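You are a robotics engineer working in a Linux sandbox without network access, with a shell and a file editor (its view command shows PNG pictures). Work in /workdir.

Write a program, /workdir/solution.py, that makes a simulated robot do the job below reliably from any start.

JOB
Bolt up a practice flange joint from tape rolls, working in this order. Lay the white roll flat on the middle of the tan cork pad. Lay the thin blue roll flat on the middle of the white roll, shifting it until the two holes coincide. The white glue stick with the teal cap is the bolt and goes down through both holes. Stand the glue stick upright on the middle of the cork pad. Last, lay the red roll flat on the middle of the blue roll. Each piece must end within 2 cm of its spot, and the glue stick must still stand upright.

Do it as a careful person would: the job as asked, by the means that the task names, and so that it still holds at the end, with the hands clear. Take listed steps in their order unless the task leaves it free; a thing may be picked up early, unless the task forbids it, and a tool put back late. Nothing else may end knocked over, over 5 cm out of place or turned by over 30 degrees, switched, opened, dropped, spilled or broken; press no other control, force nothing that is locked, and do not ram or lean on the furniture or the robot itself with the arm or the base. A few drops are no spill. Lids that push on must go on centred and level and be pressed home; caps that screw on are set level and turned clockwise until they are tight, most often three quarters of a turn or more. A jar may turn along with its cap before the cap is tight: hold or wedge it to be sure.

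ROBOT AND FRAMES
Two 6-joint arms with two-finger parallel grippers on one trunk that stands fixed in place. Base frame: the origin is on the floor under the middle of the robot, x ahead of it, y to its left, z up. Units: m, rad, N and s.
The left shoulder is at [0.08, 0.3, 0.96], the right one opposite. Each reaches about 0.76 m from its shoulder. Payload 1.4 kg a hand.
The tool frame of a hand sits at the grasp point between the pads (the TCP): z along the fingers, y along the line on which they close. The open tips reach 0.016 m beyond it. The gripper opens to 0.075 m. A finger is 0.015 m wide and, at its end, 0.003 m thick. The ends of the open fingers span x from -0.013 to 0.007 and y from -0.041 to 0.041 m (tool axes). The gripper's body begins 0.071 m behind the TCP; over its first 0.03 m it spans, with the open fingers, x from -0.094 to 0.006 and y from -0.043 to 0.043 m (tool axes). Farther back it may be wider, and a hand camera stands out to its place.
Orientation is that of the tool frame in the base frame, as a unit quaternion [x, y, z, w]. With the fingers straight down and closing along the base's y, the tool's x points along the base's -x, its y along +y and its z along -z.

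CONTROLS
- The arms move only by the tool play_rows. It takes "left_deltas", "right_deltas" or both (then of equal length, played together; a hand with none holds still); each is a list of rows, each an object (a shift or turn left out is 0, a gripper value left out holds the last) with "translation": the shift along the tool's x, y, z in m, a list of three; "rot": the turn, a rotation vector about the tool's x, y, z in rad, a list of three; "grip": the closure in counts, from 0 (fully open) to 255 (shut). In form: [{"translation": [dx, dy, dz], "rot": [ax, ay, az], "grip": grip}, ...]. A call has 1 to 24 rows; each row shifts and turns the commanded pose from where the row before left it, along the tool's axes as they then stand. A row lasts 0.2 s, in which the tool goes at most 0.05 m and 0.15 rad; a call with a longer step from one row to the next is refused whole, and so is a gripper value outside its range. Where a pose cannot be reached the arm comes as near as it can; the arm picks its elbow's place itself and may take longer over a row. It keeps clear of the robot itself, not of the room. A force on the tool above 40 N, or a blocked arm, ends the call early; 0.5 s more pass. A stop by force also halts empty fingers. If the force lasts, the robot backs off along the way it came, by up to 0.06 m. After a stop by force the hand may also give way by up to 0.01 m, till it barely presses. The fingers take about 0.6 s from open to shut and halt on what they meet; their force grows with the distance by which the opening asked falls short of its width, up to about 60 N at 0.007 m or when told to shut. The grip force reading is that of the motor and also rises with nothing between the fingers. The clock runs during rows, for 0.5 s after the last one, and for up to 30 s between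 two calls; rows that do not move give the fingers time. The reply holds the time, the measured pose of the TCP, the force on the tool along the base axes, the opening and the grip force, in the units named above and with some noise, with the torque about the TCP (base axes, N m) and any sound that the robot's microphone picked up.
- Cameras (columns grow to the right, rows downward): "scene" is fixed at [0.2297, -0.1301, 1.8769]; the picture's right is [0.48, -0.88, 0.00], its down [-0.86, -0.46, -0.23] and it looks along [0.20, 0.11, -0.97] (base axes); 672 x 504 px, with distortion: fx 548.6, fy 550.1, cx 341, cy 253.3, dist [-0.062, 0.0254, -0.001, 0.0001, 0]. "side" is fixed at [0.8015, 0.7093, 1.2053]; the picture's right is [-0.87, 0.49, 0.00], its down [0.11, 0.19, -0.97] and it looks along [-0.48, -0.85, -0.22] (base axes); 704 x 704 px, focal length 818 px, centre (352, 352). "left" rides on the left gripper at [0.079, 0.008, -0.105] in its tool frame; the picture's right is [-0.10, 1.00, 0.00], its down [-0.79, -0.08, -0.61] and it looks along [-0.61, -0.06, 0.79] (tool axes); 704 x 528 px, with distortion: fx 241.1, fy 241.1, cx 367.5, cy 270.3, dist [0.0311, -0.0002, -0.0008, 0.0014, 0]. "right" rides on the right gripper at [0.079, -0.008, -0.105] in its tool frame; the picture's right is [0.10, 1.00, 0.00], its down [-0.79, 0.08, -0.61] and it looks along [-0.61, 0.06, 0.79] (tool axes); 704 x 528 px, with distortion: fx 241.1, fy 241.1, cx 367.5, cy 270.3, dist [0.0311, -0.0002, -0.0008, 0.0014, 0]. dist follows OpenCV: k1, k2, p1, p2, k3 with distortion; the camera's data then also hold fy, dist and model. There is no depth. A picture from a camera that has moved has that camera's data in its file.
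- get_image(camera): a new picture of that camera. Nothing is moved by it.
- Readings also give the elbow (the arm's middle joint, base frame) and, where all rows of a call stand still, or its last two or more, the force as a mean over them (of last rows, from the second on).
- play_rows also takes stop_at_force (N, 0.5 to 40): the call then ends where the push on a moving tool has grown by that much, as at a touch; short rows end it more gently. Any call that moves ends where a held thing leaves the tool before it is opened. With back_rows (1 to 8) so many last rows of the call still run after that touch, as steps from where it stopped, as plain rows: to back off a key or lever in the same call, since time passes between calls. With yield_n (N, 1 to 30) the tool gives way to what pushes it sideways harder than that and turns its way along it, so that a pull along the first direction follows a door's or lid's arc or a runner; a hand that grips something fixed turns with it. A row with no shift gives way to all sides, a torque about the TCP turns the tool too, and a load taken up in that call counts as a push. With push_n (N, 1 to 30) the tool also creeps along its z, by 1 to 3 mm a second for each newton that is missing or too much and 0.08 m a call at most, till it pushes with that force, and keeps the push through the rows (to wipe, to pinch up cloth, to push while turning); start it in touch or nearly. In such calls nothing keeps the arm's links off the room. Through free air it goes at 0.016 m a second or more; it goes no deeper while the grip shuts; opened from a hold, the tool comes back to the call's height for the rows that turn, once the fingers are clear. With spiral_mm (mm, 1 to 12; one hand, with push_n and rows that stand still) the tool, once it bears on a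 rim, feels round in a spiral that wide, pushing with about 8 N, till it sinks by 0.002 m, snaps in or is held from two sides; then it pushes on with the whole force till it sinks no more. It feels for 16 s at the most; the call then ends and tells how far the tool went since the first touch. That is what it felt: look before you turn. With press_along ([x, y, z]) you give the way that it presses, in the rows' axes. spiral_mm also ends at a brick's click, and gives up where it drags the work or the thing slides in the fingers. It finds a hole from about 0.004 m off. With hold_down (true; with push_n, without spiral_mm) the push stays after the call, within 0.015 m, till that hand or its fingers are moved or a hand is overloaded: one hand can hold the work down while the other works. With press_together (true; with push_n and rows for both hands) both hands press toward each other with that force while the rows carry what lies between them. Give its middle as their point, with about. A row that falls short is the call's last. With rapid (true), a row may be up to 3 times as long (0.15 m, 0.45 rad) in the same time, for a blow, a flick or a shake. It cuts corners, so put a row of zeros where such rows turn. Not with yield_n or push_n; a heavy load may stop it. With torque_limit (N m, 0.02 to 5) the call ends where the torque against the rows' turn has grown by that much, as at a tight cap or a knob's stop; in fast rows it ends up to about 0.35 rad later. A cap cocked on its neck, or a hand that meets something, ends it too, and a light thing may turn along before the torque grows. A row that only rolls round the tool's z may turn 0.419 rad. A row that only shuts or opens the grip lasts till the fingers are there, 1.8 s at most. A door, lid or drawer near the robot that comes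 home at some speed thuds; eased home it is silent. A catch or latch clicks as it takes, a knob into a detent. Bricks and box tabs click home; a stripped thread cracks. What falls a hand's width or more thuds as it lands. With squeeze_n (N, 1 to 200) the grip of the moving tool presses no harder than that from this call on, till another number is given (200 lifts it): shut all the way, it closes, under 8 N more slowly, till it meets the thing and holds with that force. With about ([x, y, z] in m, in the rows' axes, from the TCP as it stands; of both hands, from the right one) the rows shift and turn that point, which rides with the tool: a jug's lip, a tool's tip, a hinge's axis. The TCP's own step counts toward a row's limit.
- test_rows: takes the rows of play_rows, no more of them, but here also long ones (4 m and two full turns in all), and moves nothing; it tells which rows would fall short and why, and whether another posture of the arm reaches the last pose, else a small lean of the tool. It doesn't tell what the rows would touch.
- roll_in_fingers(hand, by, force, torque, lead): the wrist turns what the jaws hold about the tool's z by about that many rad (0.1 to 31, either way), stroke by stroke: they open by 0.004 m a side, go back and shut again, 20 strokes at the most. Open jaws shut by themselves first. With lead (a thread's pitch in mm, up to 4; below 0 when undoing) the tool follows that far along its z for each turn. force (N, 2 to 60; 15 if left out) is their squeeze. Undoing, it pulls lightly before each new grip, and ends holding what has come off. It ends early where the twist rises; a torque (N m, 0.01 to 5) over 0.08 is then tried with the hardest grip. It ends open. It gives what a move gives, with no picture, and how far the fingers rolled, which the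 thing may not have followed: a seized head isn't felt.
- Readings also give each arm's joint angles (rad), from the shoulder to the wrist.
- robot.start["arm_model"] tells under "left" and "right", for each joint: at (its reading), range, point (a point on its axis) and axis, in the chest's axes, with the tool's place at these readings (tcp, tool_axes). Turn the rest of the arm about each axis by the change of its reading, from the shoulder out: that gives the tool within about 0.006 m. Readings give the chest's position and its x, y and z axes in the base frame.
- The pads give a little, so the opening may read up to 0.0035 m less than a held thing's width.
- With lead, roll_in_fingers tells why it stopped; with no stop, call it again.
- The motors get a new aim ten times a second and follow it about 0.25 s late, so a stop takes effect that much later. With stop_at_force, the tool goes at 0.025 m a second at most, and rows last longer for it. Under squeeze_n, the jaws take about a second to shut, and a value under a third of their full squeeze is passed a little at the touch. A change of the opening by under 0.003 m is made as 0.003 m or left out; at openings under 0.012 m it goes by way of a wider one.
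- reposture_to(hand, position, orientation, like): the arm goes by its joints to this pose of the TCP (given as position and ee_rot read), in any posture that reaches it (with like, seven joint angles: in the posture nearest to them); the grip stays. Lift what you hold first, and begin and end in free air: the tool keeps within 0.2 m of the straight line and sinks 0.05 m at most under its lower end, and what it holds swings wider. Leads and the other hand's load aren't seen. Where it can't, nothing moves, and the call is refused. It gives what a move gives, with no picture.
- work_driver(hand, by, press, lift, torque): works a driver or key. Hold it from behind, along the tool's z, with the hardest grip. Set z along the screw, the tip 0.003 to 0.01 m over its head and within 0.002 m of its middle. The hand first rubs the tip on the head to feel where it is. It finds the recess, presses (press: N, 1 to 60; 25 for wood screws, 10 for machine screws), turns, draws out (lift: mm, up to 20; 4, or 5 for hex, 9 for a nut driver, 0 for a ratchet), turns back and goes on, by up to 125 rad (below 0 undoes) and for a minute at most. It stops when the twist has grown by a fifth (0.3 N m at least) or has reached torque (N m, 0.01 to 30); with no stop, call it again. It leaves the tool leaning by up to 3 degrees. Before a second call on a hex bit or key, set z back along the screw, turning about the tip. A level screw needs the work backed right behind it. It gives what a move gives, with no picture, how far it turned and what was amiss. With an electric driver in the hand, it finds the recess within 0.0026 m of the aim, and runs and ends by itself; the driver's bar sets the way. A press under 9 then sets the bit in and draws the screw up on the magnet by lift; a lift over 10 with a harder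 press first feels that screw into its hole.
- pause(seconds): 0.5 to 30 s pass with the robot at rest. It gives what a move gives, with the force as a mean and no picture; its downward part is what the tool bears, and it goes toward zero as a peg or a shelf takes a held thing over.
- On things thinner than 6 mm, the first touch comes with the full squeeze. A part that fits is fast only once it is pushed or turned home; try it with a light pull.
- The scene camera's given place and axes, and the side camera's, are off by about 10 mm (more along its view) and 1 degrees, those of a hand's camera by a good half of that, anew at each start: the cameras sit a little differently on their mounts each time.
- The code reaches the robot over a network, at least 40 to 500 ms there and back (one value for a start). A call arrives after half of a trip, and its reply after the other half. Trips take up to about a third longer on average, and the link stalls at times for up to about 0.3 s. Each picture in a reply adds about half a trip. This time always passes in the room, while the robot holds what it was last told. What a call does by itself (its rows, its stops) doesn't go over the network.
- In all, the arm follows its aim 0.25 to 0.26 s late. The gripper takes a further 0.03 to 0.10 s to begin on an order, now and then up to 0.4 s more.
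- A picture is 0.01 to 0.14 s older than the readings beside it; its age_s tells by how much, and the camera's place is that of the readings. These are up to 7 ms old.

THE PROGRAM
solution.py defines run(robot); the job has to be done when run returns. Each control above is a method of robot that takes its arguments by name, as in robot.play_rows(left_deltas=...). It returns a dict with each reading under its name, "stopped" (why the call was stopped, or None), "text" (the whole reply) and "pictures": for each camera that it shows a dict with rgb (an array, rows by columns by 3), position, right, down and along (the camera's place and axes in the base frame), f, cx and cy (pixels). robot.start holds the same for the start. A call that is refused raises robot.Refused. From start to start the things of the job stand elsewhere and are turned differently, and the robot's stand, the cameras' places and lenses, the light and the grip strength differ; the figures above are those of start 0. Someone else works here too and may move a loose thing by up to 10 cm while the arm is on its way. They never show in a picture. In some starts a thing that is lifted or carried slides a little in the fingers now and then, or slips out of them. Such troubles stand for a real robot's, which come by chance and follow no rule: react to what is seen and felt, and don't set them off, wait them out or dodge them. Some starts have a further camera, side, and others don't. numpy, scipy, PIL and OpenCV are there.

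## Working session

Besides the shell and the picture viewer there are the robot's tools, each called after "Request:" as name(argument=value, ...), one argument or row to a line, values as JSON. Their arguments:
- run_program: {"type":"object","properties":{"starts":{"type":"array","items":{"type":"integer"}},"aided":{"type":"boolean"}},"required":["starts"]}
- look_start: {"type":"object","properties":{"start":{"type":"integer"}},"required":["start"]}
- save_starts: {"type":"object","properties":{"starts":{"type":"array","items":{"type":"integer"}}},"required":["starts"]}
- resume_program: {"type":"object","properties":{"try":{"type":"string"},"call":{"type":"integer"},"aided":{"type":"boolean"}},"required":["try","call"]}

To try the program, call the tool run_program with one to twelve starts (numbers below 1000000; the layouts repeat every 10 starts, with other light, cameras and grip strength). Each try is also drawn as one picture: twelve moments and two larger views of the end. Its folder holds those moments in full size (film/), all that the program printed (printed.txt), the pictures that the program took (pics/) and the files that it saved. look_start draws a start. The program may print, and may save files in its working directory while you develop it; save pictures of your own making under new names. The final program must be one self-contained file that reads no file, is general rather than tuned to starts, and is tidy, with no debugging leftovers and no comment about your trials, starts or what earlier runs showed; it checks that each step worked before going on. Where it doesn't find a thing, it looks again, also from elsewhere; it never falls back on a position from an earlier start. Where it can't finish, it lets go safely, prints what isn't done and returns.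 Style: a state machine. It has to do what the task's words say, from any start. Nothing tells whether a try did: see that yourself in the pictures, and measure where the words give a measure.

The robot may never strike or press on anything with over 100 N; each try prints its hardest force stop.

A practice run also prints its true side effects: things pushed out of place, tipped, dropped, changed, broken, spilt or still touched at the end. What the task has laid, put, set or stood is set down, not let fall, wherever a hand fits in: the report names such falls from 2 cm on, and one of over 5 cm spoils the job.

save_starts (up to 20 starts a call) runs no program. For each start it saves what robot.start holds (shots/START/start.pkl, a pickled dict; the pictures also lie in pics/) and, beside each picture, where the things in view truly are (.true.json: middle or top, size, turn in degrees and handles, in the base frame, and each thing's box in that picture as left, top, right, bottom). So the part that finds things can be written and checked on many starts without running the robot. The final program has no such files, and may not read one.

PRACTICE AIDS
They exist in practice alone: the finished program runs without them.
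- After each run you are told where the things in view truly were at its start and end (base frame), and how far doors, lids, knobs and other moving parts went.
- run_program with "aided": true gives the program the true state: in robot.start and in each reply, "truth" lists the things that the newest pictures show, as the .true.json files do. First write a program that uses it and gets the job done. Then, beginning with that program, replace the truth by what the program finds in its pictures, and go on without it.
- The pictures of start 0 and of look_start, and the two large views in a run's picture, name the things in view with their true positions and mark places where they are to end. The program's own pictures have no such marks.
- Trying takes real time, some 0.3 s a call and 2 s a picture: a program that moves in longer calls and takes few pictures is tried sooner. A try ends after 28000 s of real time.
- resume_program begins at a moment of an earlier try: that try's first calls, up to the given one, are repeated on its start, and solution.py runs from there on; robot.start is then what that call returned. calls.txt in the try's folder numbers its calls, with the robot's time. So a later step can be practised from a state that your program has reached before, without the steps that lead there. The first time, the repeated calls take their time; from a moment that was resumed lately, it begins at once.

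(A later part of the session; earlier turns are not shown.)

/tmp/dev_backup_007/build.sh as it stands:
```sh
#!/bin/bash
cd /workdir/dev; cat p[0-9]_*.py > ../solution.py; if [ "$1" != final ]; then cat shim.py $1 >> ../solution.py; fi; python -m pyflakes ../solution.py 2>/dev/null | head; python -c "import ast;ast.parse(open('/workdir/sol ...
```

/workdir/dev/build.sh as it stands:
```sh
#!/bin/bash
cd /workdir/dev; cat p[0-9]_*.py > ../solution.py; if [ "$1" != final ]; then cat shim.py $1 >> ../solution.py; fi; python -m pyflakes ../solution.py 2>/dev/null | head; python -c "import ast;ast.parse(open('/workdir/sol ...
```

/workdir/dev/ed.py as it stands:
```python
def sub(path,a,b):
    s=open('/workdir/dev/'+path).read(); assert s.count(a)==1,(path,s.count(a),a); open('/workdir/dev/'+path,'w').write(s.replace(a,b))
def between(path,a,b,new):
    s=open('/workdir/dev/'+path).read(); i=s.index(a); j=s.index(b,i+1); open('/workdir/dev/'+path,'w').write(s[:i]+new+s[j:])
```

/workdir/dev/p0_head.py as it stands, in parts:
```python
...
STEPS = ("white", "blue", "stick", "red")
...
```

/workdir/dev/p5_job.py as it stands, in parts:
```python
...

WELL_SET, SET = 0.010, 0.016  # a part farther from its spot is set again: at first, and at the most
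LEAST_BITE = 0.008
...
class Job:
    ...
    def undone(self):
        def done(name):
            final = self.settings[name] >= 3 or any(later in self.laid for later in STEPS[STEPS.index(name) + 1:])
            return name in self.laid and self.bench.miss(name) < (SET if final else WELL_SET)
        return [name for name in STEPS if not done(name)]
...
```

Request:
run_program(
  starts=[70,71,72,73,74,75,76,77,78,79],
)

```text
start 70: the program ran to its end; ended at 388 s after 241 calls; force stops 0; side effects: none; picture: runs/018_start70/film.png
truly, at the start (base frame, m): parcel tape roll middle [0.433, -0.212, 0.924], turned 81.0 degrees; cork pad middle [0.469, -0.045, 0.904], turned -106.0 degrees; masking tape middle [0.617, 0.064, 0.912], turned -79.0 degrees; glue stick middle [0.42, 0.265, 0.948], turned -14.0 degrees; parcel tape roll middle [0.586, -0.268, 0.924], turned -98.0 degrees; wax sponge middle [0.53, 0.224, 0.916]; care cards drawer middle [0.542, -0.46, 0.755], slid to 0.0 (shut 0.0, open 0.32); swing tags drawer middle [0.542, 0.08, 0.755], slid to 0.0 (shut 0.0, open 0.32); open wax tin middle [0.7, 0.31, 0.908], turned -180.0 degrees
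truly, at the end (base frame, m): parcel tape roll middle [0.47, -0.046, 0.932], turned 100.0 degrees; cork pad middle [0.47, -0.045, 0.904], turned -106.0 degrees; masking tape middle [0.472, -0.049, 0.968], turned -109.0 degrees; glue stick middle [0.472, -0.041, 0.956], turned -43.0 degrees; parcel tape roll middle [0.473, -0.047, 1.005], turned -34.0 degrees; wax sponge middle [0.53, 0.224, 0.916]; care cards drawer middle [0.542, -0.46, 0.755], slid to 0.0 (shut 0.0, open 0.32)
truly, parts that move: care cards drawer slides from 0 (shut) to 320 (open) mm: 0 at the start, 0 to 0 on the way, 0 at the end; swing tags drawer slides from 0 (shut) to 320 (open) mm: 0 at the start, 0 to 0 on the way, 0 at the end; sensitivity dial turns from 0 (shut) to 70 (open) degrees: -0 at the start, -0 to -0 on the way, -0 at the end
Trouble: the left arm stopped: stopped in row 1 (left hand): the held thing left the tool; the commanded pose 
The blue roll has slipped out of the fingers.
Trouble: the left arm stopped: stopped in row 6 (left hand): the held thing left the tool; the commanded pose 
The blue roll has slipped out of the fingers.
Trouble: the left arm stopped: stopped in row 2 (left hand): the held thing left the tool; the commanded pose 
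The joint is done.

start 71: the program ran to its end; ended at 218 s after 149 calls; force stops 0; side effects: none; picture: runs/018_start71/film.png
truly, at the start (base frame, m): parcel tape roll middle [0.551, -0.145, 0.924], turned 171.0 degrees; cork pad middle [0.59, 0.01, 0.904], turned -165.0 degrees; masking tape middle [0.639, 0.17, 0.912], turned -163.0 degrees; glue stick middle [0.52, 0.155, 0.948], turned 139.0 degrees; parcel tape roll middle [0.754, -0.226, 0.924], turned 150.0 degrees; wax sponge middle [0.599, 0.3, 0.916]; care cards drawer middle [0.642, -0.46, 0.755], slid to 0.0 (shut 0.0, open 0.32); swing tags drawer middle [0.642, 0.08, 0.755], slid to 0.0 (shut 0.0, open 0.32); open wax tin middle [0.8, 0.31, 0.908], turned -180.0 degrees
truly, at the end (base frame, m): parcel tape roll middle [0.591, 0.012, 0.932], turned -173.0 degrees; cork pad middle [0.59, 0.01, 0.904], turned -165.0 degrees; masking tape middle [0.593, 0.009, 0.968], turned 141.0 degrees; glue stick middle [0.594, 0.011, 0.956], turned 124.0 degrees; parcel tape roll middle [0.594, 0.01, 1.005], turned -156.0 degrees; wax sponge middle [0.599, 0.3, 0.916]
truly, parts that move: care cards drawer slides from 0 (shut) to 320 (open) mm: 0 at the start, 0 to 0 on the way, 0 at the end; swing tags drawer slides from 0 (shut) to 320 (open) mm: 0 at the start, 0 to 0 on the way, 0 at the end; sensitivity dial turns from 0 (shut) to 70 (open) degrees: -0 at the start, -0 to -0 on the way, -0 at the end
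Drew the red roll nearer.
The joint is done.

start 72: the program ran to its end; ended at 307 s after 169 calls; force stops 0; side effects: none; picture: runs/018_start72/film.png
truly, at the start (base frame, m): parcel tape roll middle [0.548, -0.228, 0.924], turned -84.0 degrees; cork pad middle [0.57, -0.055, 0.904], turned 21.0 degrees; masking tape middle [0.546, 0.103, 0.912], turned -25.0 degrees; glue stick middle [0.515, 0.234, 0.948], turned 90.0 degrees; parcel tape roll middle [0.779, -0.178, 0.924], turned 170.0 degrees; wax sponge middle [0.63, 0.246, 0.916]; care cards drawer middle [0.642, -0.56, 0.755], slid to 0.0 (shut 0.0, open 0.32); swing tags drawer middle [0.642, -0.02, 0.755], slid to 0.0 (shut 0.0, open 0.32); open wax tin middle [0.8, 0.21, 0.908], turned -180.0 degrees
truly, at the end (base frame, m): parcel tape roll middle [0.572, -0.053, 0.932], turned -66.0 degrees; cork pad middle [0.57, -0.055, 0.904], turned 21.0 degrees; masking tape middle [0.576, -0.051, 0.968], turned -53.0 degrees; glue stick middle [0.572, -0.055, 0.956], turned 60.0 degrees; parcel tape roll middle [0.576, -0.05, 1.005], turned -149.0 degrees; wax sponge middle [0.63, 0.246, 0.916]
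truly, parts that move: care cards drawer slides from 0 (shut) to 320 (open) mm: 0 at the start, 0 to 0 on the way, 0 at the end; swing tags drawer slides from 0 (shut) to 320 (open) mm: 0 at the start, 0 to 0 on the way, 0 at the end
Trouble: the right arm stopped: stopped in row 5 (right hand): the held thing left the tool; the commanded pos
The white roll has slipped out of the fingers.
Drew the red roll nearer.
The joint is done.

start 73: the program ran to its end; ended at 437 s after 263 calls; force stops 0; side effects: none; picture: runs/018_start73/film.png
truly, at the start (base frame, m): parcel tape roll middle [0.547, -0.286, 0.924], turned -84.0 degrees; cork pad middle [0.644, -0.109, 0.904], turned -84.0 degrees; masking tape middle [0.653, 0.066, 0.912], turned 155.0 degrees; glue stick middle [0.54, 0.02, 0.948], turned 16.0 degrees; parcel tape roll middle [0.815, -0.302, 0.924], turned -142.0 degrees; wax sponge middle [0.63, 0.211, 0.916]; swing tags drawer middle [0.642, 0.03, 0.755], slid to 0.0 (shut 0.0, open 0.32); open wax tin middle [0.8, 0.26, 0.908], turned -180.0 degrees; care cards drawer middle [0.642, -0.51, 0.755], slid to 0.0 (shut 0.0, open 0.32)
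truly, at the end (base frame, m): parcel tape roll middle [0.651, -0.107, 0.932], turned -20.0 degrees; cork pad middle [0.644, -0.109, 0.904], turned -84.0 degrees; masking tape middle [0.651, -0.105, 0.968], turned 155.0 degrees; glue stick middle [0.646, -0.109, 0.956], turned 1.0 degrees; parcel tape roll middle [0.652, -0.105, 1.005], turned -149.0 degrees; wax sponge middle [0.63, 0.211, 0.916]
truly, parts that move: swing tags drawer slides from 0 (shut) to 320 (open) mm: 0 at the start, 0 to 0 on the way, 0 at the end; care cards drawer slides from 0 (shut) to 320 (open) mm: 0 at the start, 0 to 0 on the way, 0 at the end
The white roll has slid to the fingertips; putting it back.
Trouble: the white roll is not where it was.
Drew the blue roll nearer.
Trouble: the right arm stopped: stopped in row 4 (right hand): the held thing left the tool; the commanded pos
The blue roll has slipped out of the fingers.
Drew the red roll nearer.
Drew the red roll nearer.
The joint is done.

start 74: the program ran to its end; ended at 337 s after 176 calls; force stops 0; side effects: none; picture: runs/018_start74/film.png
truly, at the start (base frame, m): parcel tape roll middle [0.586, -0.178, 0.924], turned 121.0 degrees; cork pad middle [0.601, 0.007, 0.904], turned 89.0 degrees; masking tape middle [0.663, 0.162, 0.912], turned -108.0 degrees; glue stick middle [0.561, 0.235, 0.948], turned -24.0 degrees; parcel tape roll middle [0.756, -0.242, 0.924], turned -137.0 degrees; wax sponge middle [0.68, 0.296, 0.916]; care cards drawer middle [0.692, -0.51, 0.755], slid to 0.0 (shut 0.0, open 0.32); swing tags drawer middle [0.692, 0.03, 0.755], slid to 0.0 (shut 0.0, open 0.32)
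truly, at the end (base frame, m): parcel tape roll middle [0.605, 0.008, 0.932], turned 147.0 degrees; cork pad middle [0.601, 0.007, 0.904], turned 89.0 degrees; masking tape middle [0.61, 0.006, 0.968], turned -135.0 degrees; glue stick middle [0.606, 0.004, 0.956], turned -50.0 degrees; parcel tape roll middle [0.613, 0.006, 1.005], turned -89.0 degrees
truly, parts that move: care cards drawer slides from 0 (shut) to 320 (open) mm: 0 at the start, 0 to 0 on the way, 0 at the end; swing tags drawer slides from 0 (shut) to 320 (open) mm: 0 at the start, 0 to 0 on the way, 0 at the end; sensitivity dial turns from 0 (shut) to 70 (open) degrees: -0 at the start, -0 to -0 on the way, -0 at the end
Drew the red roll nearer.
Trouble: the right arm stopped: stopped in row 10 (right hand): the held thing left the tool; the commanded po
The red roll has slipped out of the fingers.
The joint is done.

start 75: the program ran to its end; ended at 280 s after 160 calls; force stops 0; side effects: none; picture: runs/018_start75/film.png
truly, at the start (base frame, m): parcel tape roll middle [0.55, -0.145, 0.924], turned -58.0 degrees; cork pad middle [0.527, 0.033, 0.904], turned 80.0 degrees; masking tape middle [0.592, 0.209, 0.912], turned 39.0 degrees; glue stick middle [0.557, 0.323, 0.948], turned 50.0 degrees; parcel tape roll middle [0.766, -0.136, 0.924], turned 151.0 degrees; wax sponge middle [0.661, 0.35, 0.916]; care cards drawer middle [0.642, -0.41, 0.755], slid to 0.0 (shut 0.0, open 0.32); swing tags drawer middle [0.642, 0.13, 0.755], slid to 0.0 (shut 0.0, open 0.32)
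truly, at the end (base frame, m): parcel tape roll middle [0.53, 0.036, 0.932], turned -39.0 degrees; cork pad middle [0.527, 0.033, 0.904], turned 80.0 degrees; masking tape middle [0.532, 0.035, 0.968], turned 10.0 degrees; glue stick middle [0.535, 0.032, 0.956], turned 20.0 degrees; parcel tape roll middle [0.532, 0.036, 1.005], turned -169.0 degrees; wax sponge middle [0.661, 0.35, 0.916]; care cards drawer middle [0.642, -0.41, 0.755], slid to 0.0 (shut 0.0, open 0.32)
truly, parts that move: care cards drawer slides from 0 (shut) to 320 (open) mm: 0 at the start, 0 to 0 on the way, 0 at the end; swing tags drawer slides from 0 (shut) to 320 (open) mm: 0 at the start, 0 to 0 on the way, 0 at the end
Trouble: the red roll is not where it was.
Drew the red roll nearer.
The joint is done.

start 76: the program ran to its end; ended at 193 s after 136 calls; force stops 0; side effects: none; picture: runs/018_start76/film.png
truly, at the start (base frame, m): parcel tape roll middle [0.539, -0.287, 0.924], turned -3.0 degrees; cork pad middle [0.448, -0.092, 0.904], turned -112.0 degrees; masking tape middle [0.63, 0.0, 0.912], turned -143.0 degrees; glue stick middle [0.472, 0.225, 0.948], turned -177.0 degrees; parcel tape roll middle [0.692, -0.316, 0.924], turned -79.0 degrees; wax sponge middle [0.602, 0.2, 0.916]; care cards drawer middle [0.542, -0.56, 0.755], slid to 0.0 (shut 0.0, open 0.32); swing tags drawer middle [0.542, -0.02, 0.755], slid to 0.0 (shut 0.0, open 0.32); open wax tin middle [0.7, 0.21, 0.908], turned -180.0 degrees
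truly, at the end (base frame, m): parcel tape roll middle [0.452, -0.092, 0.932], turned 29.0 degrees; cork pad middle [0.448, -0.092, 0.904], turned -112.0 degrees; masking tape middle [0.455, -0.095, 0.968], turned -175.0 degrees; glue stick middle [0.452, -0.097, 0.956], turned 153.0 degrees; parcel tape roll middle [0.456, -0.095, 1.005], turned -100.0 degrees; care cards drawer middle [0.542, -0.56, 0.755], slid to 0.0 (shut 0.0, open 0.32); wax sponge middle [0.602, 0.2, 0.916]
truly, parts that move: care cards drawer slides from 0 (shut) to 320 (open) mm: 0 at the start, 0 to 0 on the way, 0 at the end; swing tags drawer slides from 0 (shut) to 320 (open) mm: 0 at the start, 0 to 0 on the way, 0 at the end; sensitivity dial turns from 0 (shut) to 70 (open) degrees: -0 at the start, -0 to -0 on the way, -0 at the end
The joint is done.

start 77: the program ran to its end; ended at 298 s after 182 calls; force stops 0; side effects: none; picture: runs/018_start77/film.png
truly, at the start (base frame, m): parcel tape roll middle [0.533, -0.199, 0.924], turned -6.0 degrees; cork pad middle [0.562, -0.018, 0.904], turned 175.0 degrees; masking tape middle [0.693, 0.178, 0.912], turned 84.0 degrees; glue stick middle [0.525, 0.192, 0.948], turned -176.0 degrees; parcel tape roll middle [0.802, -0.106, 0.924], turned -127.0 degrees; wax sponge middle [0.658, 0.3, 0.916]; care cards drawer middle [0.642, -0.46, 0.755], slid to 0.0 (shut 0.0, open 0.32); swing tags drawer middle [0.642, 0.08, 0.755], slid to 0.0 (shut 0.0, open 0.32); open wax tin middle [0.8, 0.31, 0.908], turned -180.0 degrees
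truly, at the end (base frame, m): parcel tape roll middle [0.564, -0.018, 0.932], turned 30.0 degrees; cork pad middle [0.562, -0.018, 0.904], turned 175.0 degrees; masking tape middle [0.567, -0.019, 0.968], turned 87.0 degrees; glue stick middle [0.566, -0.019, 0.956], turned 169.0 degrees; parcel tape roll middle [0.567, -0.018, 1.005], turned -63.0 degrees; wax sponge middle [0.658, 0.3, 0.916]
truly, parts that move: care cards drawer slides from 0 (shut) to 320 (open) mm: 0 at the start, 0 to 0 on the way, 0 at the end; swing tags drawer slides from 0 (shut) to 320 (open) mm: 0 at the start, 0 to 0 on the way, 0 at the end
Drew the red roll nearer.
Drew the red roll nearer.
The joint is done.

start 78: the program ran to its end; ended at 247 s after 152 calls; force stops 0; side effects: none; picture: runs/018_start78/film.png
truly, at the start (base frame, m): parcel tape roll middle [0.545, -0.218, 0.924], turned -57.0 degrees; cork pad middle [0.539, -0.062, 0.904], turned -95.0 degrees; masking tape middle [0.552, 0.094, 0.912], turned 59.0 degrees; glue stick middle [0.661, 0.173, 0.948], turned -53.0 degrees; parcel tape roll middle [0.701, -0.162, 0.924], turned 86.0 degrees; wax sponge middle [0.63, 0.26, 0.916]; care cards drawer middle [0.642, -0.41, 0.755], slid to 0.0 (shut 0.0, open 0.32); swing tags drawer middle [0.642, 0.13, 0.755], slid to 0.0 (shut 0.0, open 0.32); open wax tin middle [0.8, 0.36, 0.908], turned -180.0 degrees
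truly, at the end (base frame, m): parcel tape roll middle [0.543, -0.062, 0.932], turned -30.0 degrees; cork pad middle [0.539, -0.062, 0.904], turned -95.0 degrees; masking tape middle [0.544, -0.062, 0.968], turned 40.0 degrees; glue stick middle [0.541, -0.066, 0.956], turned -78.0 degrees; parcel tape roll middle [0.545, -0.06, 1.005], turned 142.0 degrees; wax sponge middle [0.63, 0.26, 0.916]
truly, parts that move: care cards drawer slides from 0 (shut) to 320 (open) mm: 0 at the start, 0 to 0 on the way, 0 at the end; swing tags drawer slides from 0 (shut) to 320 (open) mm: 0 at the start, 0 to 0 on the way, 0 at the end
Trouble: the right arm stopped: stopped in row 9 (right hand): the held thing left the tool; the commanded pos
The red roll has slipped out of the fingers.
The joint is done.

start 79: the program ran to its end; ended at 261 s after 164 calls; force stops 0; side effects: none; picture: runs/018_start79/film.png
truly, at the start (base frame, m): parcel tape roll middle [0.58, -0.184, 0.924], turned 180.0 degrees; cork pad middle [0.621, -0.025, 0.904], turned 174.0 degrees; masking tape middle [0.634, 0.104, 0.912], turned -91.0 degrees; glue stick middle [0.58, 0.218, 0.948], turned -74.0 degrees; parcel tape roll middle [0.813, -0.176, 0.924], turned -53.0 degrees; wax sponge middle [0.641, 0.3, 0.916]; care cards drawer middle [0.692, -0.46, 0.755], slid to 0.0 (shut 0.0, open 0.32); swing tags drawer middle [0.692, 0.08, 0.755], slid to 0.0 (shut 0.0, open 0.32)
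truly, at the end (base frame, m): parcel tape roll middle [0.622, -0.026, 0.932], turned -178.0 degrees; cork pad middle [0.621, -0.025, 0.904], turned 174.0 degrees; masking tape middle [0.623, -0.028, 0.968], turned -130.0 degrees; glue stick middle [0.624, -0.029, 0.956], turned -94.0 degrees; parcel tape roll middle [0.624, -0.027, 1.005], turned -57.0 degrees; wax sponge middle [0.641, 0.3, 0.916]
truly, parts that move: care cards drawer slides from 0 (shut) to 320 (open) mm: 0 at the start, 0 to 0 on the way, 0 at the end; swing tags drawer slides from 0 (shut) to 320 (open) mm: 0 at the start, 0 to 0 on the way, 0 at the end; sensitivity dial turns from 0 (shut) to 70 (open) degrees: -0 at the start, -0 to -0 on the way, -0 at the end
Drew the red roll nearer.
The joint is done.
```

View /workdir/runs/018_start73/film.png

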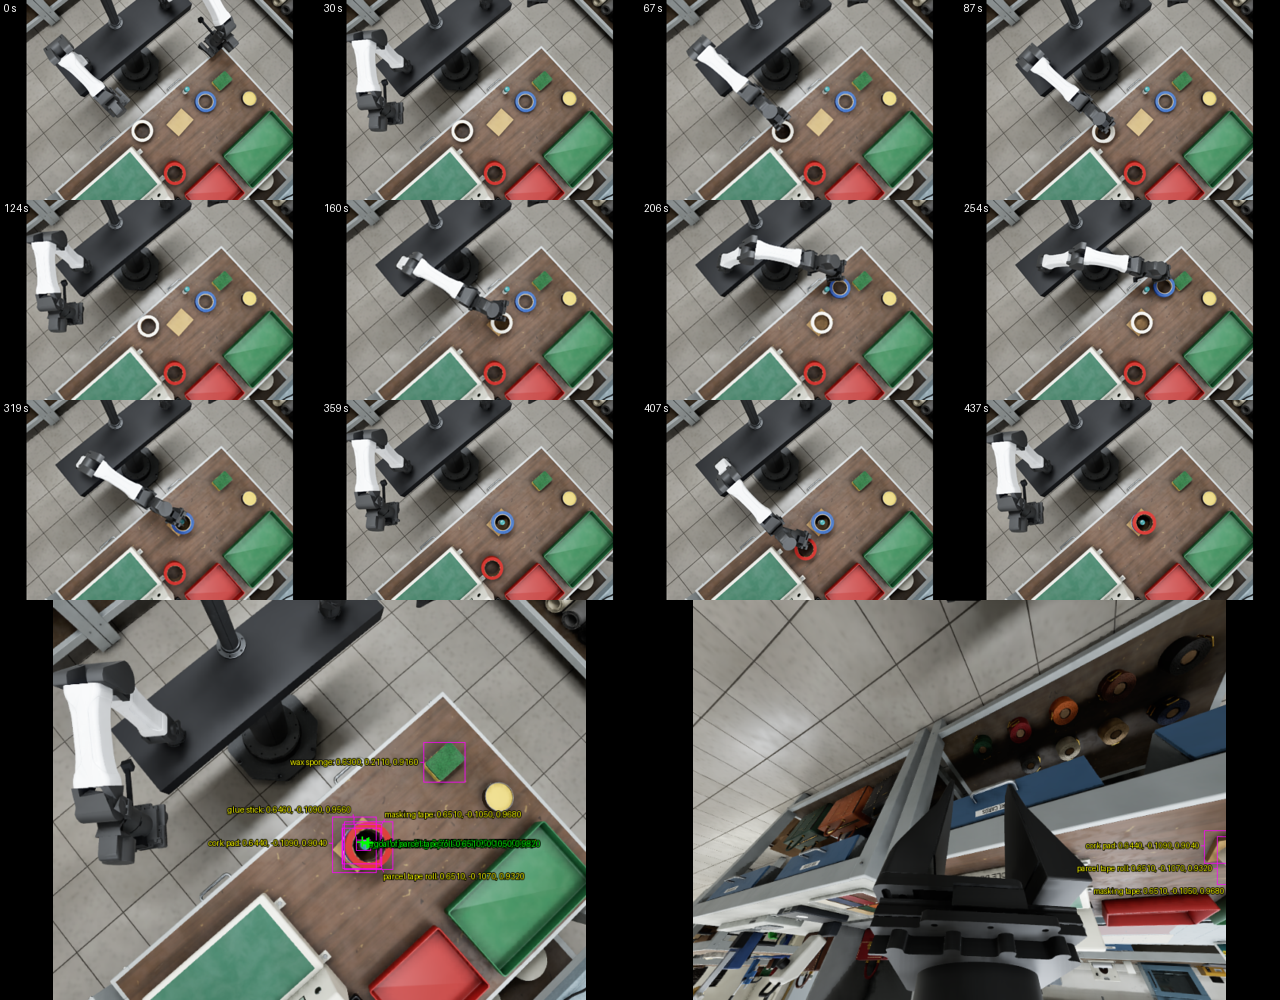

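```bash
cd /workdir/dev && grep -v "^    ov\|offsets" ../runs/018_start70/dbg.txt | grep -v "move [12] calls" | cut -c1-150; echo; grep -v "^    ov\|offsets" ../runs/018_start73/dbg.txt | grep -v "move [12] calls" | cut -c1-150
```

```text
[0] get_ready
[4] survey
[5] align
[12] align
[19] survey
[20] pick white right cost 0.03 tilt 35 off -0 roll 0 slack 192 goal [460 -29 932]
Took the white roll with the right hand.
[31] survey
[32] place white right cost 0.00 tilt 36 off -2 roll 1 slack 109 goal [460 -29 932]
      move 4 calls err [1 0 0] [ 0.2 -0.2  0. ] w 0.0158 droop [  1 -10  -4 -11  -5  -3]
      touch 1 calls at [1 0 2] hold [  8 -43  14] lean 0.5
Set the white roll down.
[47] survey
[49] pick blue left cost 1.14 tilt 44 off -13 roll -0 slack 45 goal [460 -30 968]
      move 4 calls err [ 2 -1  8] [-0.2 -0.5  0.1] w 0.0439 droop [  2  -8  16 -11  -4   5]
    !! call 64 stopped in row 1 (left hand): the held thing left the tool; the commanded pose is now the measured one []
Trouble: the left arm stopped: stopped in row 1 (left hand): the held thing left the tool; the commanded pose is now the measured one.
[64] recover
The blue roll has slipped out of the fingers.
[67] survey
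[70] pick blue left cost 1.18 tilt 44 off -13 roll -0 slack 41 goal [460 -30 968]
Took the blue roll with the left hand.
[82] survey
[83] place blue left cost 0.50 tilt 44 off -0 roll -0 slack 75 goal [460 -30 969]
    !! call 84 stopped in row 6 (left hand): the held thing left the tool; the commanded pose is now the measured one []
Trouble: the left arm stopped: stopped in row 6 (left hand): the held thing left the tool; the commanded pose is now the measured one.
[84] recover
The blue roll has slipped out of the fingers.
[87] survey
[90] pick blue left cost 1.20 tilt 44 off 16 roll -0 slack 41 goal [460 -30 968]
      move 3 calls err [-1  2 -2] [ 0.1 -0.1  0. ] w 0.0439 droop [ -1   7 -15  12   7  -3]
      move 3 calls err [1 0 1] [-0.1 -0.3 -0.1] w 0.0439 droop [-1 -3  2  2  5 -1]
    !! call 103 stopped in row 2 (left hand): the held thing left the tool; the commanded pose is now the measured one []
Trouble: the left arm stopped: stopped in row 2 (left hand): the held thing left the tool; the commanded pose is now the measured one.
[103] recover
The blue roll has slipped out of the fingers.
[106] survey
[108] pick blue left cost 1.15 tilt 44 off 11 roll -0 slack 43 goal [460 -30 968]
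Took the blue roll with the left hand.
[121] survey
[122] place blue left cost 0.37 tilt 44 off -0 roll -0 slack 80 goal [460 -30 969]
      touch 2 calls at [ 3 -2 -1] hold [  6 -46  13] lean 1.0
Set the blue roll down.
[132] survey
[134] pick stick left cost 1.01 tilt 50 off 1 roll 0 slack 168 goal [460 -29 956]
Took the glue stick with the left hand.
[144] survey
[145] place stick left cost 0.95 tilt 51 off 0 roll -0 slack 93 goal [460 -29 957]
      move 4 calls err [-1  0  1] [0.2 0.1 0. ] w 0.0238 droop [ -3  -1   5 -18  10   3]
      touch 2 calls at [ 4 -3  0] hold [30  0 28] lean 1.9
Set the glue stick down.
[159] survey
[161] pick red right cost 0.33 tilt 35 off 0 roll 0 slack 70 goal [ 463  -34 1005]
      move 4 calls err [-1  1 -1] [0.2 0.1 0.3] w 0.0436 droop [-5  9 -8  4  3  0]
Took the red roll with the right hand.
[176] survey
[177] place red right cost 0.36 tilt 34 off -2 roll -0 slack 77 goal [ 560 -220  924]
      touch 2 calls at [ 1  0 -1] hold [ 10 -43  20] lean 0.7
Set the red roll down.
[188] survey
[190] pick stick right cost 1.68 tilt 40 off 4 roll 0 slack 94 goal [460 -29 956]
Took the glue stick with the right hand.
[200] survey
[201] place stick right cost 0.61 tilt 39 off 2 roll -0 slack 79 goal [460 -29 956]
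      touch 1 calls at [2 2 2] hold [38  0 43] lean 1.3
Set the glue stick down.
[209] survey
[211] pick red right cost 0.57 tilt 38 off 2 roll 0 slack 94 goal [ 463  -34 1005]
      move 3 calls err [0 1 1] [-0.2  0.1  0.4] w 0.0432 droop [-2  6  0 -7  2  5]
Took the red roll with the right hand.
[225] survey
[226] place red right cost 0.58 tilt 38 off 46 roll 0 slack 64 goal [ 463  -34 1005]
      touch 1 calls at [1 1 1] hold [  9 -43  15] lean 0.8
Set the red roll down.
[238] survey
The joint is done.
 cpu 53 calls 241

[0] get_ready
[4] survey
[5] align
[12] align
[19] survey
[20] pick white right cost 0.81 tilt 50 off -2 roll -0 slack 148 goal [ 644 -119  932]
The white roll has slid to the fingertips; putting it back.
[31] place white right cost 0.00 tilt 50 off -2 roll -0 slack 148 goal [ 548 -296  924]
      move 4 calls err [0 0 2] [ 0.1 -0.1 -0.1] w 0.0149 droop [  4  -3  -9 -21  -7   1]
      move 4 calls err [0 0 2] [-0.3 -0.1 -0. ] w 0.0146 droop [  2  -4  -9 -21  -4   0]
      touch 1 calls at [ 3 -1  1] hold [ 21 -43  30] lean 1.1
Set the white roll down.
[48] survey
[50] pick white right cost 0.68 tilt 50 off -2 roll -0 slack 145 goal [ 644 -119  932]
Took the white roll with the right hand.
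[61] survey
[62] place white right cost 4.23 tilt 39 off -2 roll -1 slack 56 goal [ 600 -260  924]
      touch 1 calls at [2 0 2] hold [  9 -43  14] lean 0.6
Set the white roll down.
[72] survey
[74] pick white right cost 0.75 tilt 50 off -0 roll 0 slack 98 goal [ 644 -119  932]
Trouble: the white roll is not where it was.
[77] recover
[79] survey
[81] pick white right cost 0.73 tilt 50 off -1 roll 0 slack 145 goal [ 644 -119  932]
Took the white roll with the right hand.
[93] survey
[94] place white right cost 2.67 tilt 49 off 14 roll 0 slack 39 goal [ 644 -119  937]
      touch 1 calls at [4 1 1] hold [  8 -43  12] lean 7.1
Set the white roll down.
[106] survey
[108] drag blue left cost 6.28 tilt 46 off -0 roll -21 slack 39 goal [578  86 912]
      move 3 calls err [1 0 0] [ 0.  -0.4  0.1] w 0.0 droop [-4 -4 -6  5  5  0]
Drew the blue roll nearer.
[121] survey
[123] pick blue right cost 3.70 tilt 53 off -1 roll 0 slack 24 goal [ 649 -116  968]
      move 3 calls err [0 0 0] [ 0.1 -0.1  0. ] w 0.0189 droop [  2 -11 -30  -8  -9  -3]
Took the blue roll with the right hand.
[137] survey
[138] place blue right cost 0.70 tilt 53 off 13 roll 0 slack 36 goal [ 649 -116  969]
    !! call 139 stopped in row 4 (right hand): the held thing left the tool; the commanded pose is now the measured one []
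Trouble: the right arm stopped: stopped in row 4 (right hand): the held thing left the tool; the commanded pose is now the measured one.
[139] recover
The blue roll has slipped out of the fingers.
[142] survey
[144] pick blue right cost 4.63 tilt 53 off 9 roll 0 slack 19 goal [ 649 -116  968]
Took the blue roll with the right hand.
[157] survey
[158] place blue right cost 0.86 tilt 53 off 13 roll 0 slack 34 goal [ 649 -116  969]
      move 3 calls err [ 1  0 -1] [ 0.2  0.4 -0. ] w 0.0189 droop [  4  -7  10 -22  -6  -8]
      move 3 calls err [ 0  0 -2] [ 0.1 -0.  -0.2] w 0.0189 droop [  2  -5   2 -17  -1  -7]
      touch 1 calls at [2 0 0] hold [  6 -46  11] lean 0.7
Set the blue roll down.
[175] survey
[177] pick stick right cost 2.06 tilt 65 off 1 roll -0 slack 109 goal [ 644 -118  956]
Took the glue stick with the right hand.
[187] survey
[188] place stick right cost 0.97 tilt 67 off 2 roll -2 slack 69 goal [ 644 -118  957]
      move 3 calls err [ 0 -1  0] [-0.1  0.2 -0.3] w 0.0236 droop [  2   1   6 -11  -2  -6]
      touch 1 calls at [1 0 1] hold [40  1 16] lean 0.5
Set the glue stick down.
[201] survey
[203] drag red right cost 16.22 tilt 62 off -25 roll 62 slack 3 goal [ 744 -279  924]
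      move 3 calls err [ 0  0 -2] [ 0.  -0.1  0. ] w 0.0 droop [-2 -6  9 -4 -2 -3]
Drew the red roll nearer.
[216] survey
[219] drag red right cost 7.14 tilt 58 off -24 roll 58 slack 9 goal [ 679 -256  924]
Drew the red roll nearer.
[230] survey
[233] pick red right cost 3.00 tilt 59 off 23 roll 0 slack 64 goal [ 650 -115 1005]
Took the red roll with the right hand.
[244] survey
[245] place red right cost 0.75 tilt 59 off 13 roll 0 slack 38 goal [ 650 -115 1005]
      move 4 calls err [ 0 -1 -4] [-0.2  0.6  0. ] w 0.0211 droop [ -1  -7 -12 -12  -2  -4]
      move 4 calls err [ 0  0 -2] [-0.   0.1  0.1] w 0.0211 droop [  0  -7  -8 -18  -8  -4]
      touch 1 calls at [1 0 1] hold [ 17 -45  19] lean 0.4
Set the red roll down.
[261] survey
The joint is done.
 cpu 60 calls 263
```

```bash
cd /workdir/dev && sed -n '/^\[145\]/,/^\[211\]/p' ../runs/018_start70/dbg.txt | grep -v "move [12] calls" | cut -c1-230; echo; sed -n '/^\[61\]/,/^\[108\]/p' ../runs/018_start73/dbg.txt | grep -v "move [12] calls" | cut -c1-230
```

```text
[145] place stick left cost 0.95 tilt 51 off 0 roll -0 slack 93 goal [460 -29 957]
    ov held stick 0.91/71 s0 [0 0 0] [ 0.5 -0.1 -0. ] w 0.0238
    ov37 T blue 0.96/118 s0 [0 0 0] | red 0.89/109 s0 | white 0.59/30 s0 do [ 0  1 -1] [0.8 0.1 0.1]
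    ov held stick 0.90/19 s0 [ 0 -1  0] [-1.  -0.4  0. ] w 0.0238
    ov38 T blue 0.89/86 s0 [0 0 0] | white 0.71/74 s0 | pad 0.93/37 s0 do [-1  1  0] [0.  0.1 0.1]
      move 4 calls err [-1  0  1] [0.2 0.1 0. ] w 0.0238 droop [ -3  -1   5 -18  10   3]
      touch 2 calls at [ 4 -3  0] hold [30  0 28] lean 1.9
Set the glue stick down.
    offsets [([-10, 18, -2], [1.2, -0.1, -1.0])] cpu 2
[159] survey
    ov39 map {'red': [575, -253, 924], 'pad': [460, -29, 904], 'white': [460, -30, 932], 'blue': [463, -34, 969], 'stick': [466, -36, 956]} miss {'white': 1.0, 'blue': 4.9, 'stick': 9.5}
[161] pick red right cost 0.33 tilt 35 off 0 roll 0 slack 70 goal [ 463  -34 1005]
    ov40 T red 0.89/157 s0 [ 1 -1  0] | blue 0.94/31 s0 | white 0.91/19 s0 do [-5  4  2] [1.6 1.3 0.2]
    ov41 T red 0.84/155 s0 [0 0 0] | blue 0.89/23 s0 | white 0.85/17 s0 do [0 0 0] [0.1 0.1 0. ]
      move 4 calls err [-1  1 -1] [0.2 0.1 0.3] w 0.0436 droop [-5  9 -8  4  3  0]
    ov42 T red 0.82/107 s1 [0 2 0] | pad 0.00/0 s0 ** | white 0.00/0 s0 ** do [ 0 -1 -1] [0.1 0.  0. ]
    ov held red 0.73/101 s0 [ 0  2 -1] [-0.2 -0.2  0. ] w 0.0151
Took the red roll with the right hand.
    offsets [([-12, 14, -6], [-1.9, 2.4, 0.4])] cpu 3
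[176] survey
    ov43 map {'pad': [460, -29, 904], 'white': [460, -30, 932], 'blue': [463, -34, 969], 'stick': [467, -37, 956]} miss {'white': 1.0, 'blue': 4.9, 'stick': 10.5}
[177] place red right cost 0.36 tilt 34 off -2 roll -0 slack 77 goal [ 560 -220  924]
    ov held red 0.92/120 s1 [ 1  0 -5] [ 0.1 -4.7 -0. ] w 0.0151
    ov44 blue 0.96/27 s0 | white 1.00/20 s0 | pad 0.61/13 s0 do [ 1 -2 -1] [-0.3 -0.1 -0.1]
    ov held red 0.94/120 s0 [0 0 0] [ 0.1 -0.   0. ] w 0.0151
    ov45 blue 0.92/36 s1 | white 1.00/22 s1 | pad 0.70/15 s1 do [-1  1  1] [0.1 0.1 0.1]
    ov held red 0.92/120 s0 [0 0 0] [-0.   0.1  0. ] w 0.0151
    ov46 blue 0.97/26 s0 | white 1.00/22 s0 | pad 0.68/14 s0 do [0 0 0] [-0.  -0.   0.1]
      touch 2 calls at [ 1  0 -1] hold [ 10 -43  20] lean 0.7
Set the red roll down.
    offsets [([-12, 14, -6], [-2.2, 2.3, 0.5])] cpu 3
[188] survey
    ov47 map {'pad': [460, -29, 904], 'white': [460, -30, 932], 'blue': [463, -34, 969], 'stick': [467, -37, 956], 'red': [561, -219, 924]} miss {'white': 1.0, 'blue': 4.9, 'stick': 11.0}
[190] pick stick right cost 1.68 tilt 40 off 4 roll 0 slack 94 goal [460 -29 956]
    ov48 blue 0.96/142 s2 | white 0.56/43 s0 | T stick 0.72/44 s0 [0 1 0] do [ 5 -4 -2] [-1.2 -1.  -0.1]
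    ov49 blue 0.97/138 s0 | white 0.63/52 s0 | red 0.85/68 s0 | T stick 0.83/44 s0 [0 0 0] do [0 0 0] [-0.   0.  -0.1]
    ov50 blue 0.94/122 s0 | white 0.67/60 s0 | T stick 0.85/44 s1 [-1 -1 -1] do [0 0 1] [-0.  -0.1 -0.1]
    ov51 held stick 0.92/81 s3 [ -2  -2 -12] [ 0.8 -1.1 -0. ] w 0.023
Took the glue stick with the right hand.
    offsets [([-7, 11, -8], [-3.4, 1.2, 0.2])] cpu 3
[200] survey
    ov52 map {'pad': [460, -29, 904], 'white': [460, -30, 932], 'blue': [463, -34, 969], 'red': [561, -219, 924]} miss {'white': 1.0, 'blue': 4.9}
[201] place stick right cost 0.61 tilt 39 off 2 roll -0 slack 79 goal [460 -29 956]
    ov held stick 0.94/81 s0 [ 1  1 -2] [-0.4  0.2 -0. ] w 0.023
    ov53 T blue 0.94/79 s0 [0 0 0] | red 0.79/25 s0 | white 0.13/15 s0 ** do [ 0  0 -1] [ 0.2 -0.2  0.1]
    ov held stick 0.92/33 s1 [-1 -1 -2] [-0.1 -0.1  0. ] w 0.023
    ov54 T blue 0.94/129 s0 [0 1 0] | white 0.63/52 s0 | red 0.87/52 s0 do [0 0 0] [-0.2  0.2  0. ]
      touch 1 calls at [2 2 2] hold [38  0 43] lean 1.3
Set the glue stick down.
    offsets [([-7, 11, -9], [-3.4, 1.2, 0.3])] cpu 2
[209] survey
    ov55 map {'pad': [460, -29, 904], 'white': [460, -30, 932], 'blue': [463, -34, 969], 'red': [561, -219, 924], 'stick': [464, -25, 956]} miss {'white': 1.0, 'blue': 4.9, 'stick': 5.8}
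[211] pick red right cost 0.57 tilt 38 off 2 roll 0 slack 94 goal [ 463  -34 1005]

[61] survey
    ov16 map {'red': [817, -311, 924], 'stick': [541, 12, 948], 'blue': [653, 56, 912], 'pad': [644, -119, 904]} miss {}
[62] place white right cost 4.23 tilt 39 off -2 roll -1 slack 56 goal [ 600 -260  924]
    ov held white 0.97/87 s0 [0 0 0] [ 0.  -0.2 -0. ] w 0.0164
    ov17 pad 0.96/78 s0 | blue 0.92/81 s0 | red 0.74/47 s0 do [ 1 -1 -1] [ 0.3  0.  -0. ]
    ov held white 0.94/84 s0 [0 0 0] [ 0. -0.  0.] w 0.0164
    ov18 pad 0.96/75 s0 | blue 0.94/77 s0 | red 0.82/45 s0 do [0 0 0] [0.1 0.  0.1]
      touch 1 calls at [2 0 2] hold [  9 -43  14] lean 0.6
Set the white roll down.
    offsets [([-3, -11, 9], [-1.9, -2.8, 2.5])] cpu 2
[72] survey
    ov19 map {'red': [817, -311, 924], 'stick': [541, 12, 948], 'blue': [653, 56, 912], 'pad': [644, -119, 904], 'white': [603, -259, 924]} miss {}
[74] pick white right cost 0.75 tilt 50 off -0 roll 0 slack 98 goal [ 644 -119  932]
    ov20 T white 0.09/129 s1 ** [ 0 -2  3] | pad 0.73/93 s0 | blue 0.92/100 s0 do [-1  1  2] [-0.3 -0.2  0.1]
Trouble: the white roll is not where it was.
[77] recover
[79] survey
    ov21 map {'red': [817, -311, 924], 'stick': [541, 12, 948], 'blue': [653, 56, 912], 'pad': [644, -119, 904], 'white': [550, -257, 924]} miss {}
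[81] pick white right cost 0.73 tilt 50 off -1 roll 0 slack 145 goal [ 644 -119  932]
    ov22 T white 0.91/129 s0 [0 0 0] | stick 0.88/76 s0 | pad 0.94/70 s0 do [ 0  2 -1] [ 0.  -0.2 -0.3]
    ov23 T white 0.94/127 s0 [0 0 0] | stick 0.88/76 s0 | pad 0.95/68 s0 do [0 0 0] [ 0. -0. -0.]
    ov24 T white 0.86/70 s0 [0 0 0] | pad 0.91/55 s0 | blue 0.94/68 s0 do [0 0 0] [0.1 0.  0.1]
    ov held white 0.88/69 s1 [8 3 0] [ 1.2 -6.7 -0. ] w 0.0201
Took the white roll with the right hand.
    offsets [([-4, -8, 10], [-2.2, -3.2, 2.3])] cpu 2
[93] survey
    ov25 map {'red': [817, -311, 924], 'stick': [541, 12, 948], 'blue': [653, 56, 912], 'pad': [644, -119, 904]} miss {}
[94] place white right cost 2.67 tilt 49 off 14 roll 0 slack 39 goal [ 644 -119  937]
    ov held white 0.91/69 s0 [0 0 0] [ 0. -0.  0.] w 0.0201
    ov26 blue 0.91/130 s1 | stick 0.88/86 s2 | T pad 1.00/53 s0 [0 0 0] do [ 2 -1 -1] [ 0.2 -1.  -0.6]
    ov held white 0.91/69 s0 [0 0 0] [-0.  0.  0.] w 0.0201
    ov27 blue 0.92/123 s0 | stick 0.82/86 s1 | T pad 0.96/52 s0 [0 0 0] do [0 0 0] [ 0.1 -0.1 -0.1]
    ov held white 0.89/69 s0 [0 0 0] [0. 0. 0.] w 0.0201
    ov28 stick 0.90/86 s1 | T pad 0.79/55 s0 [0 0 0] | blue 0.88/77 s0 do [ 0  0 -1] [ 0.1 -0.   0.1]
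      touch 1 calls at [4 1 1] hold [  8 -43  12] lean 7.1
Set the white roll down.
    offsets [([-2, -9, 8], [-1.8, -4.3, 1.8])] cpu 3
[106] survey
    ov29 map {'red': [817, -311, 924], 'stick': [541, 12, 948], 'blue': [653, 56, 912], 'pad': [644, -118, 904], 'white': [649, -116, 932]} miss {'white': 5.6}
[108] drag blue left cost 6.28 tilt 46 off -0 roll -21 slack 39 goal [578  86 912]
```

```bash
cd /workdir/dev && python - <<'E'
from ed import sub
sub('p5_job.py','''        def done(name):
            final = self.settings[name] >= 3 or any(later in self.laid for later in STEPS[STEPS.index(name) + 1:])
''','''        begun = self.laid | {hand.held for hand in self.hands}

        def done(name):
            final = self.settings[name] >= 3 or any(later in begun for later in STEPS[STEPS.index(name) + 1:])
''')
sub('p5_job.py','WELL_SET, SET = 0.010, 0.016','WELL_SET, SET = 0.012, 0.016')
E
./build.sh; rm -rf /workdir/bak018; mkdir /workdir/bak018; cp p[0-9]_*.py /workdir/bak018/
```

```text
(no output)
```

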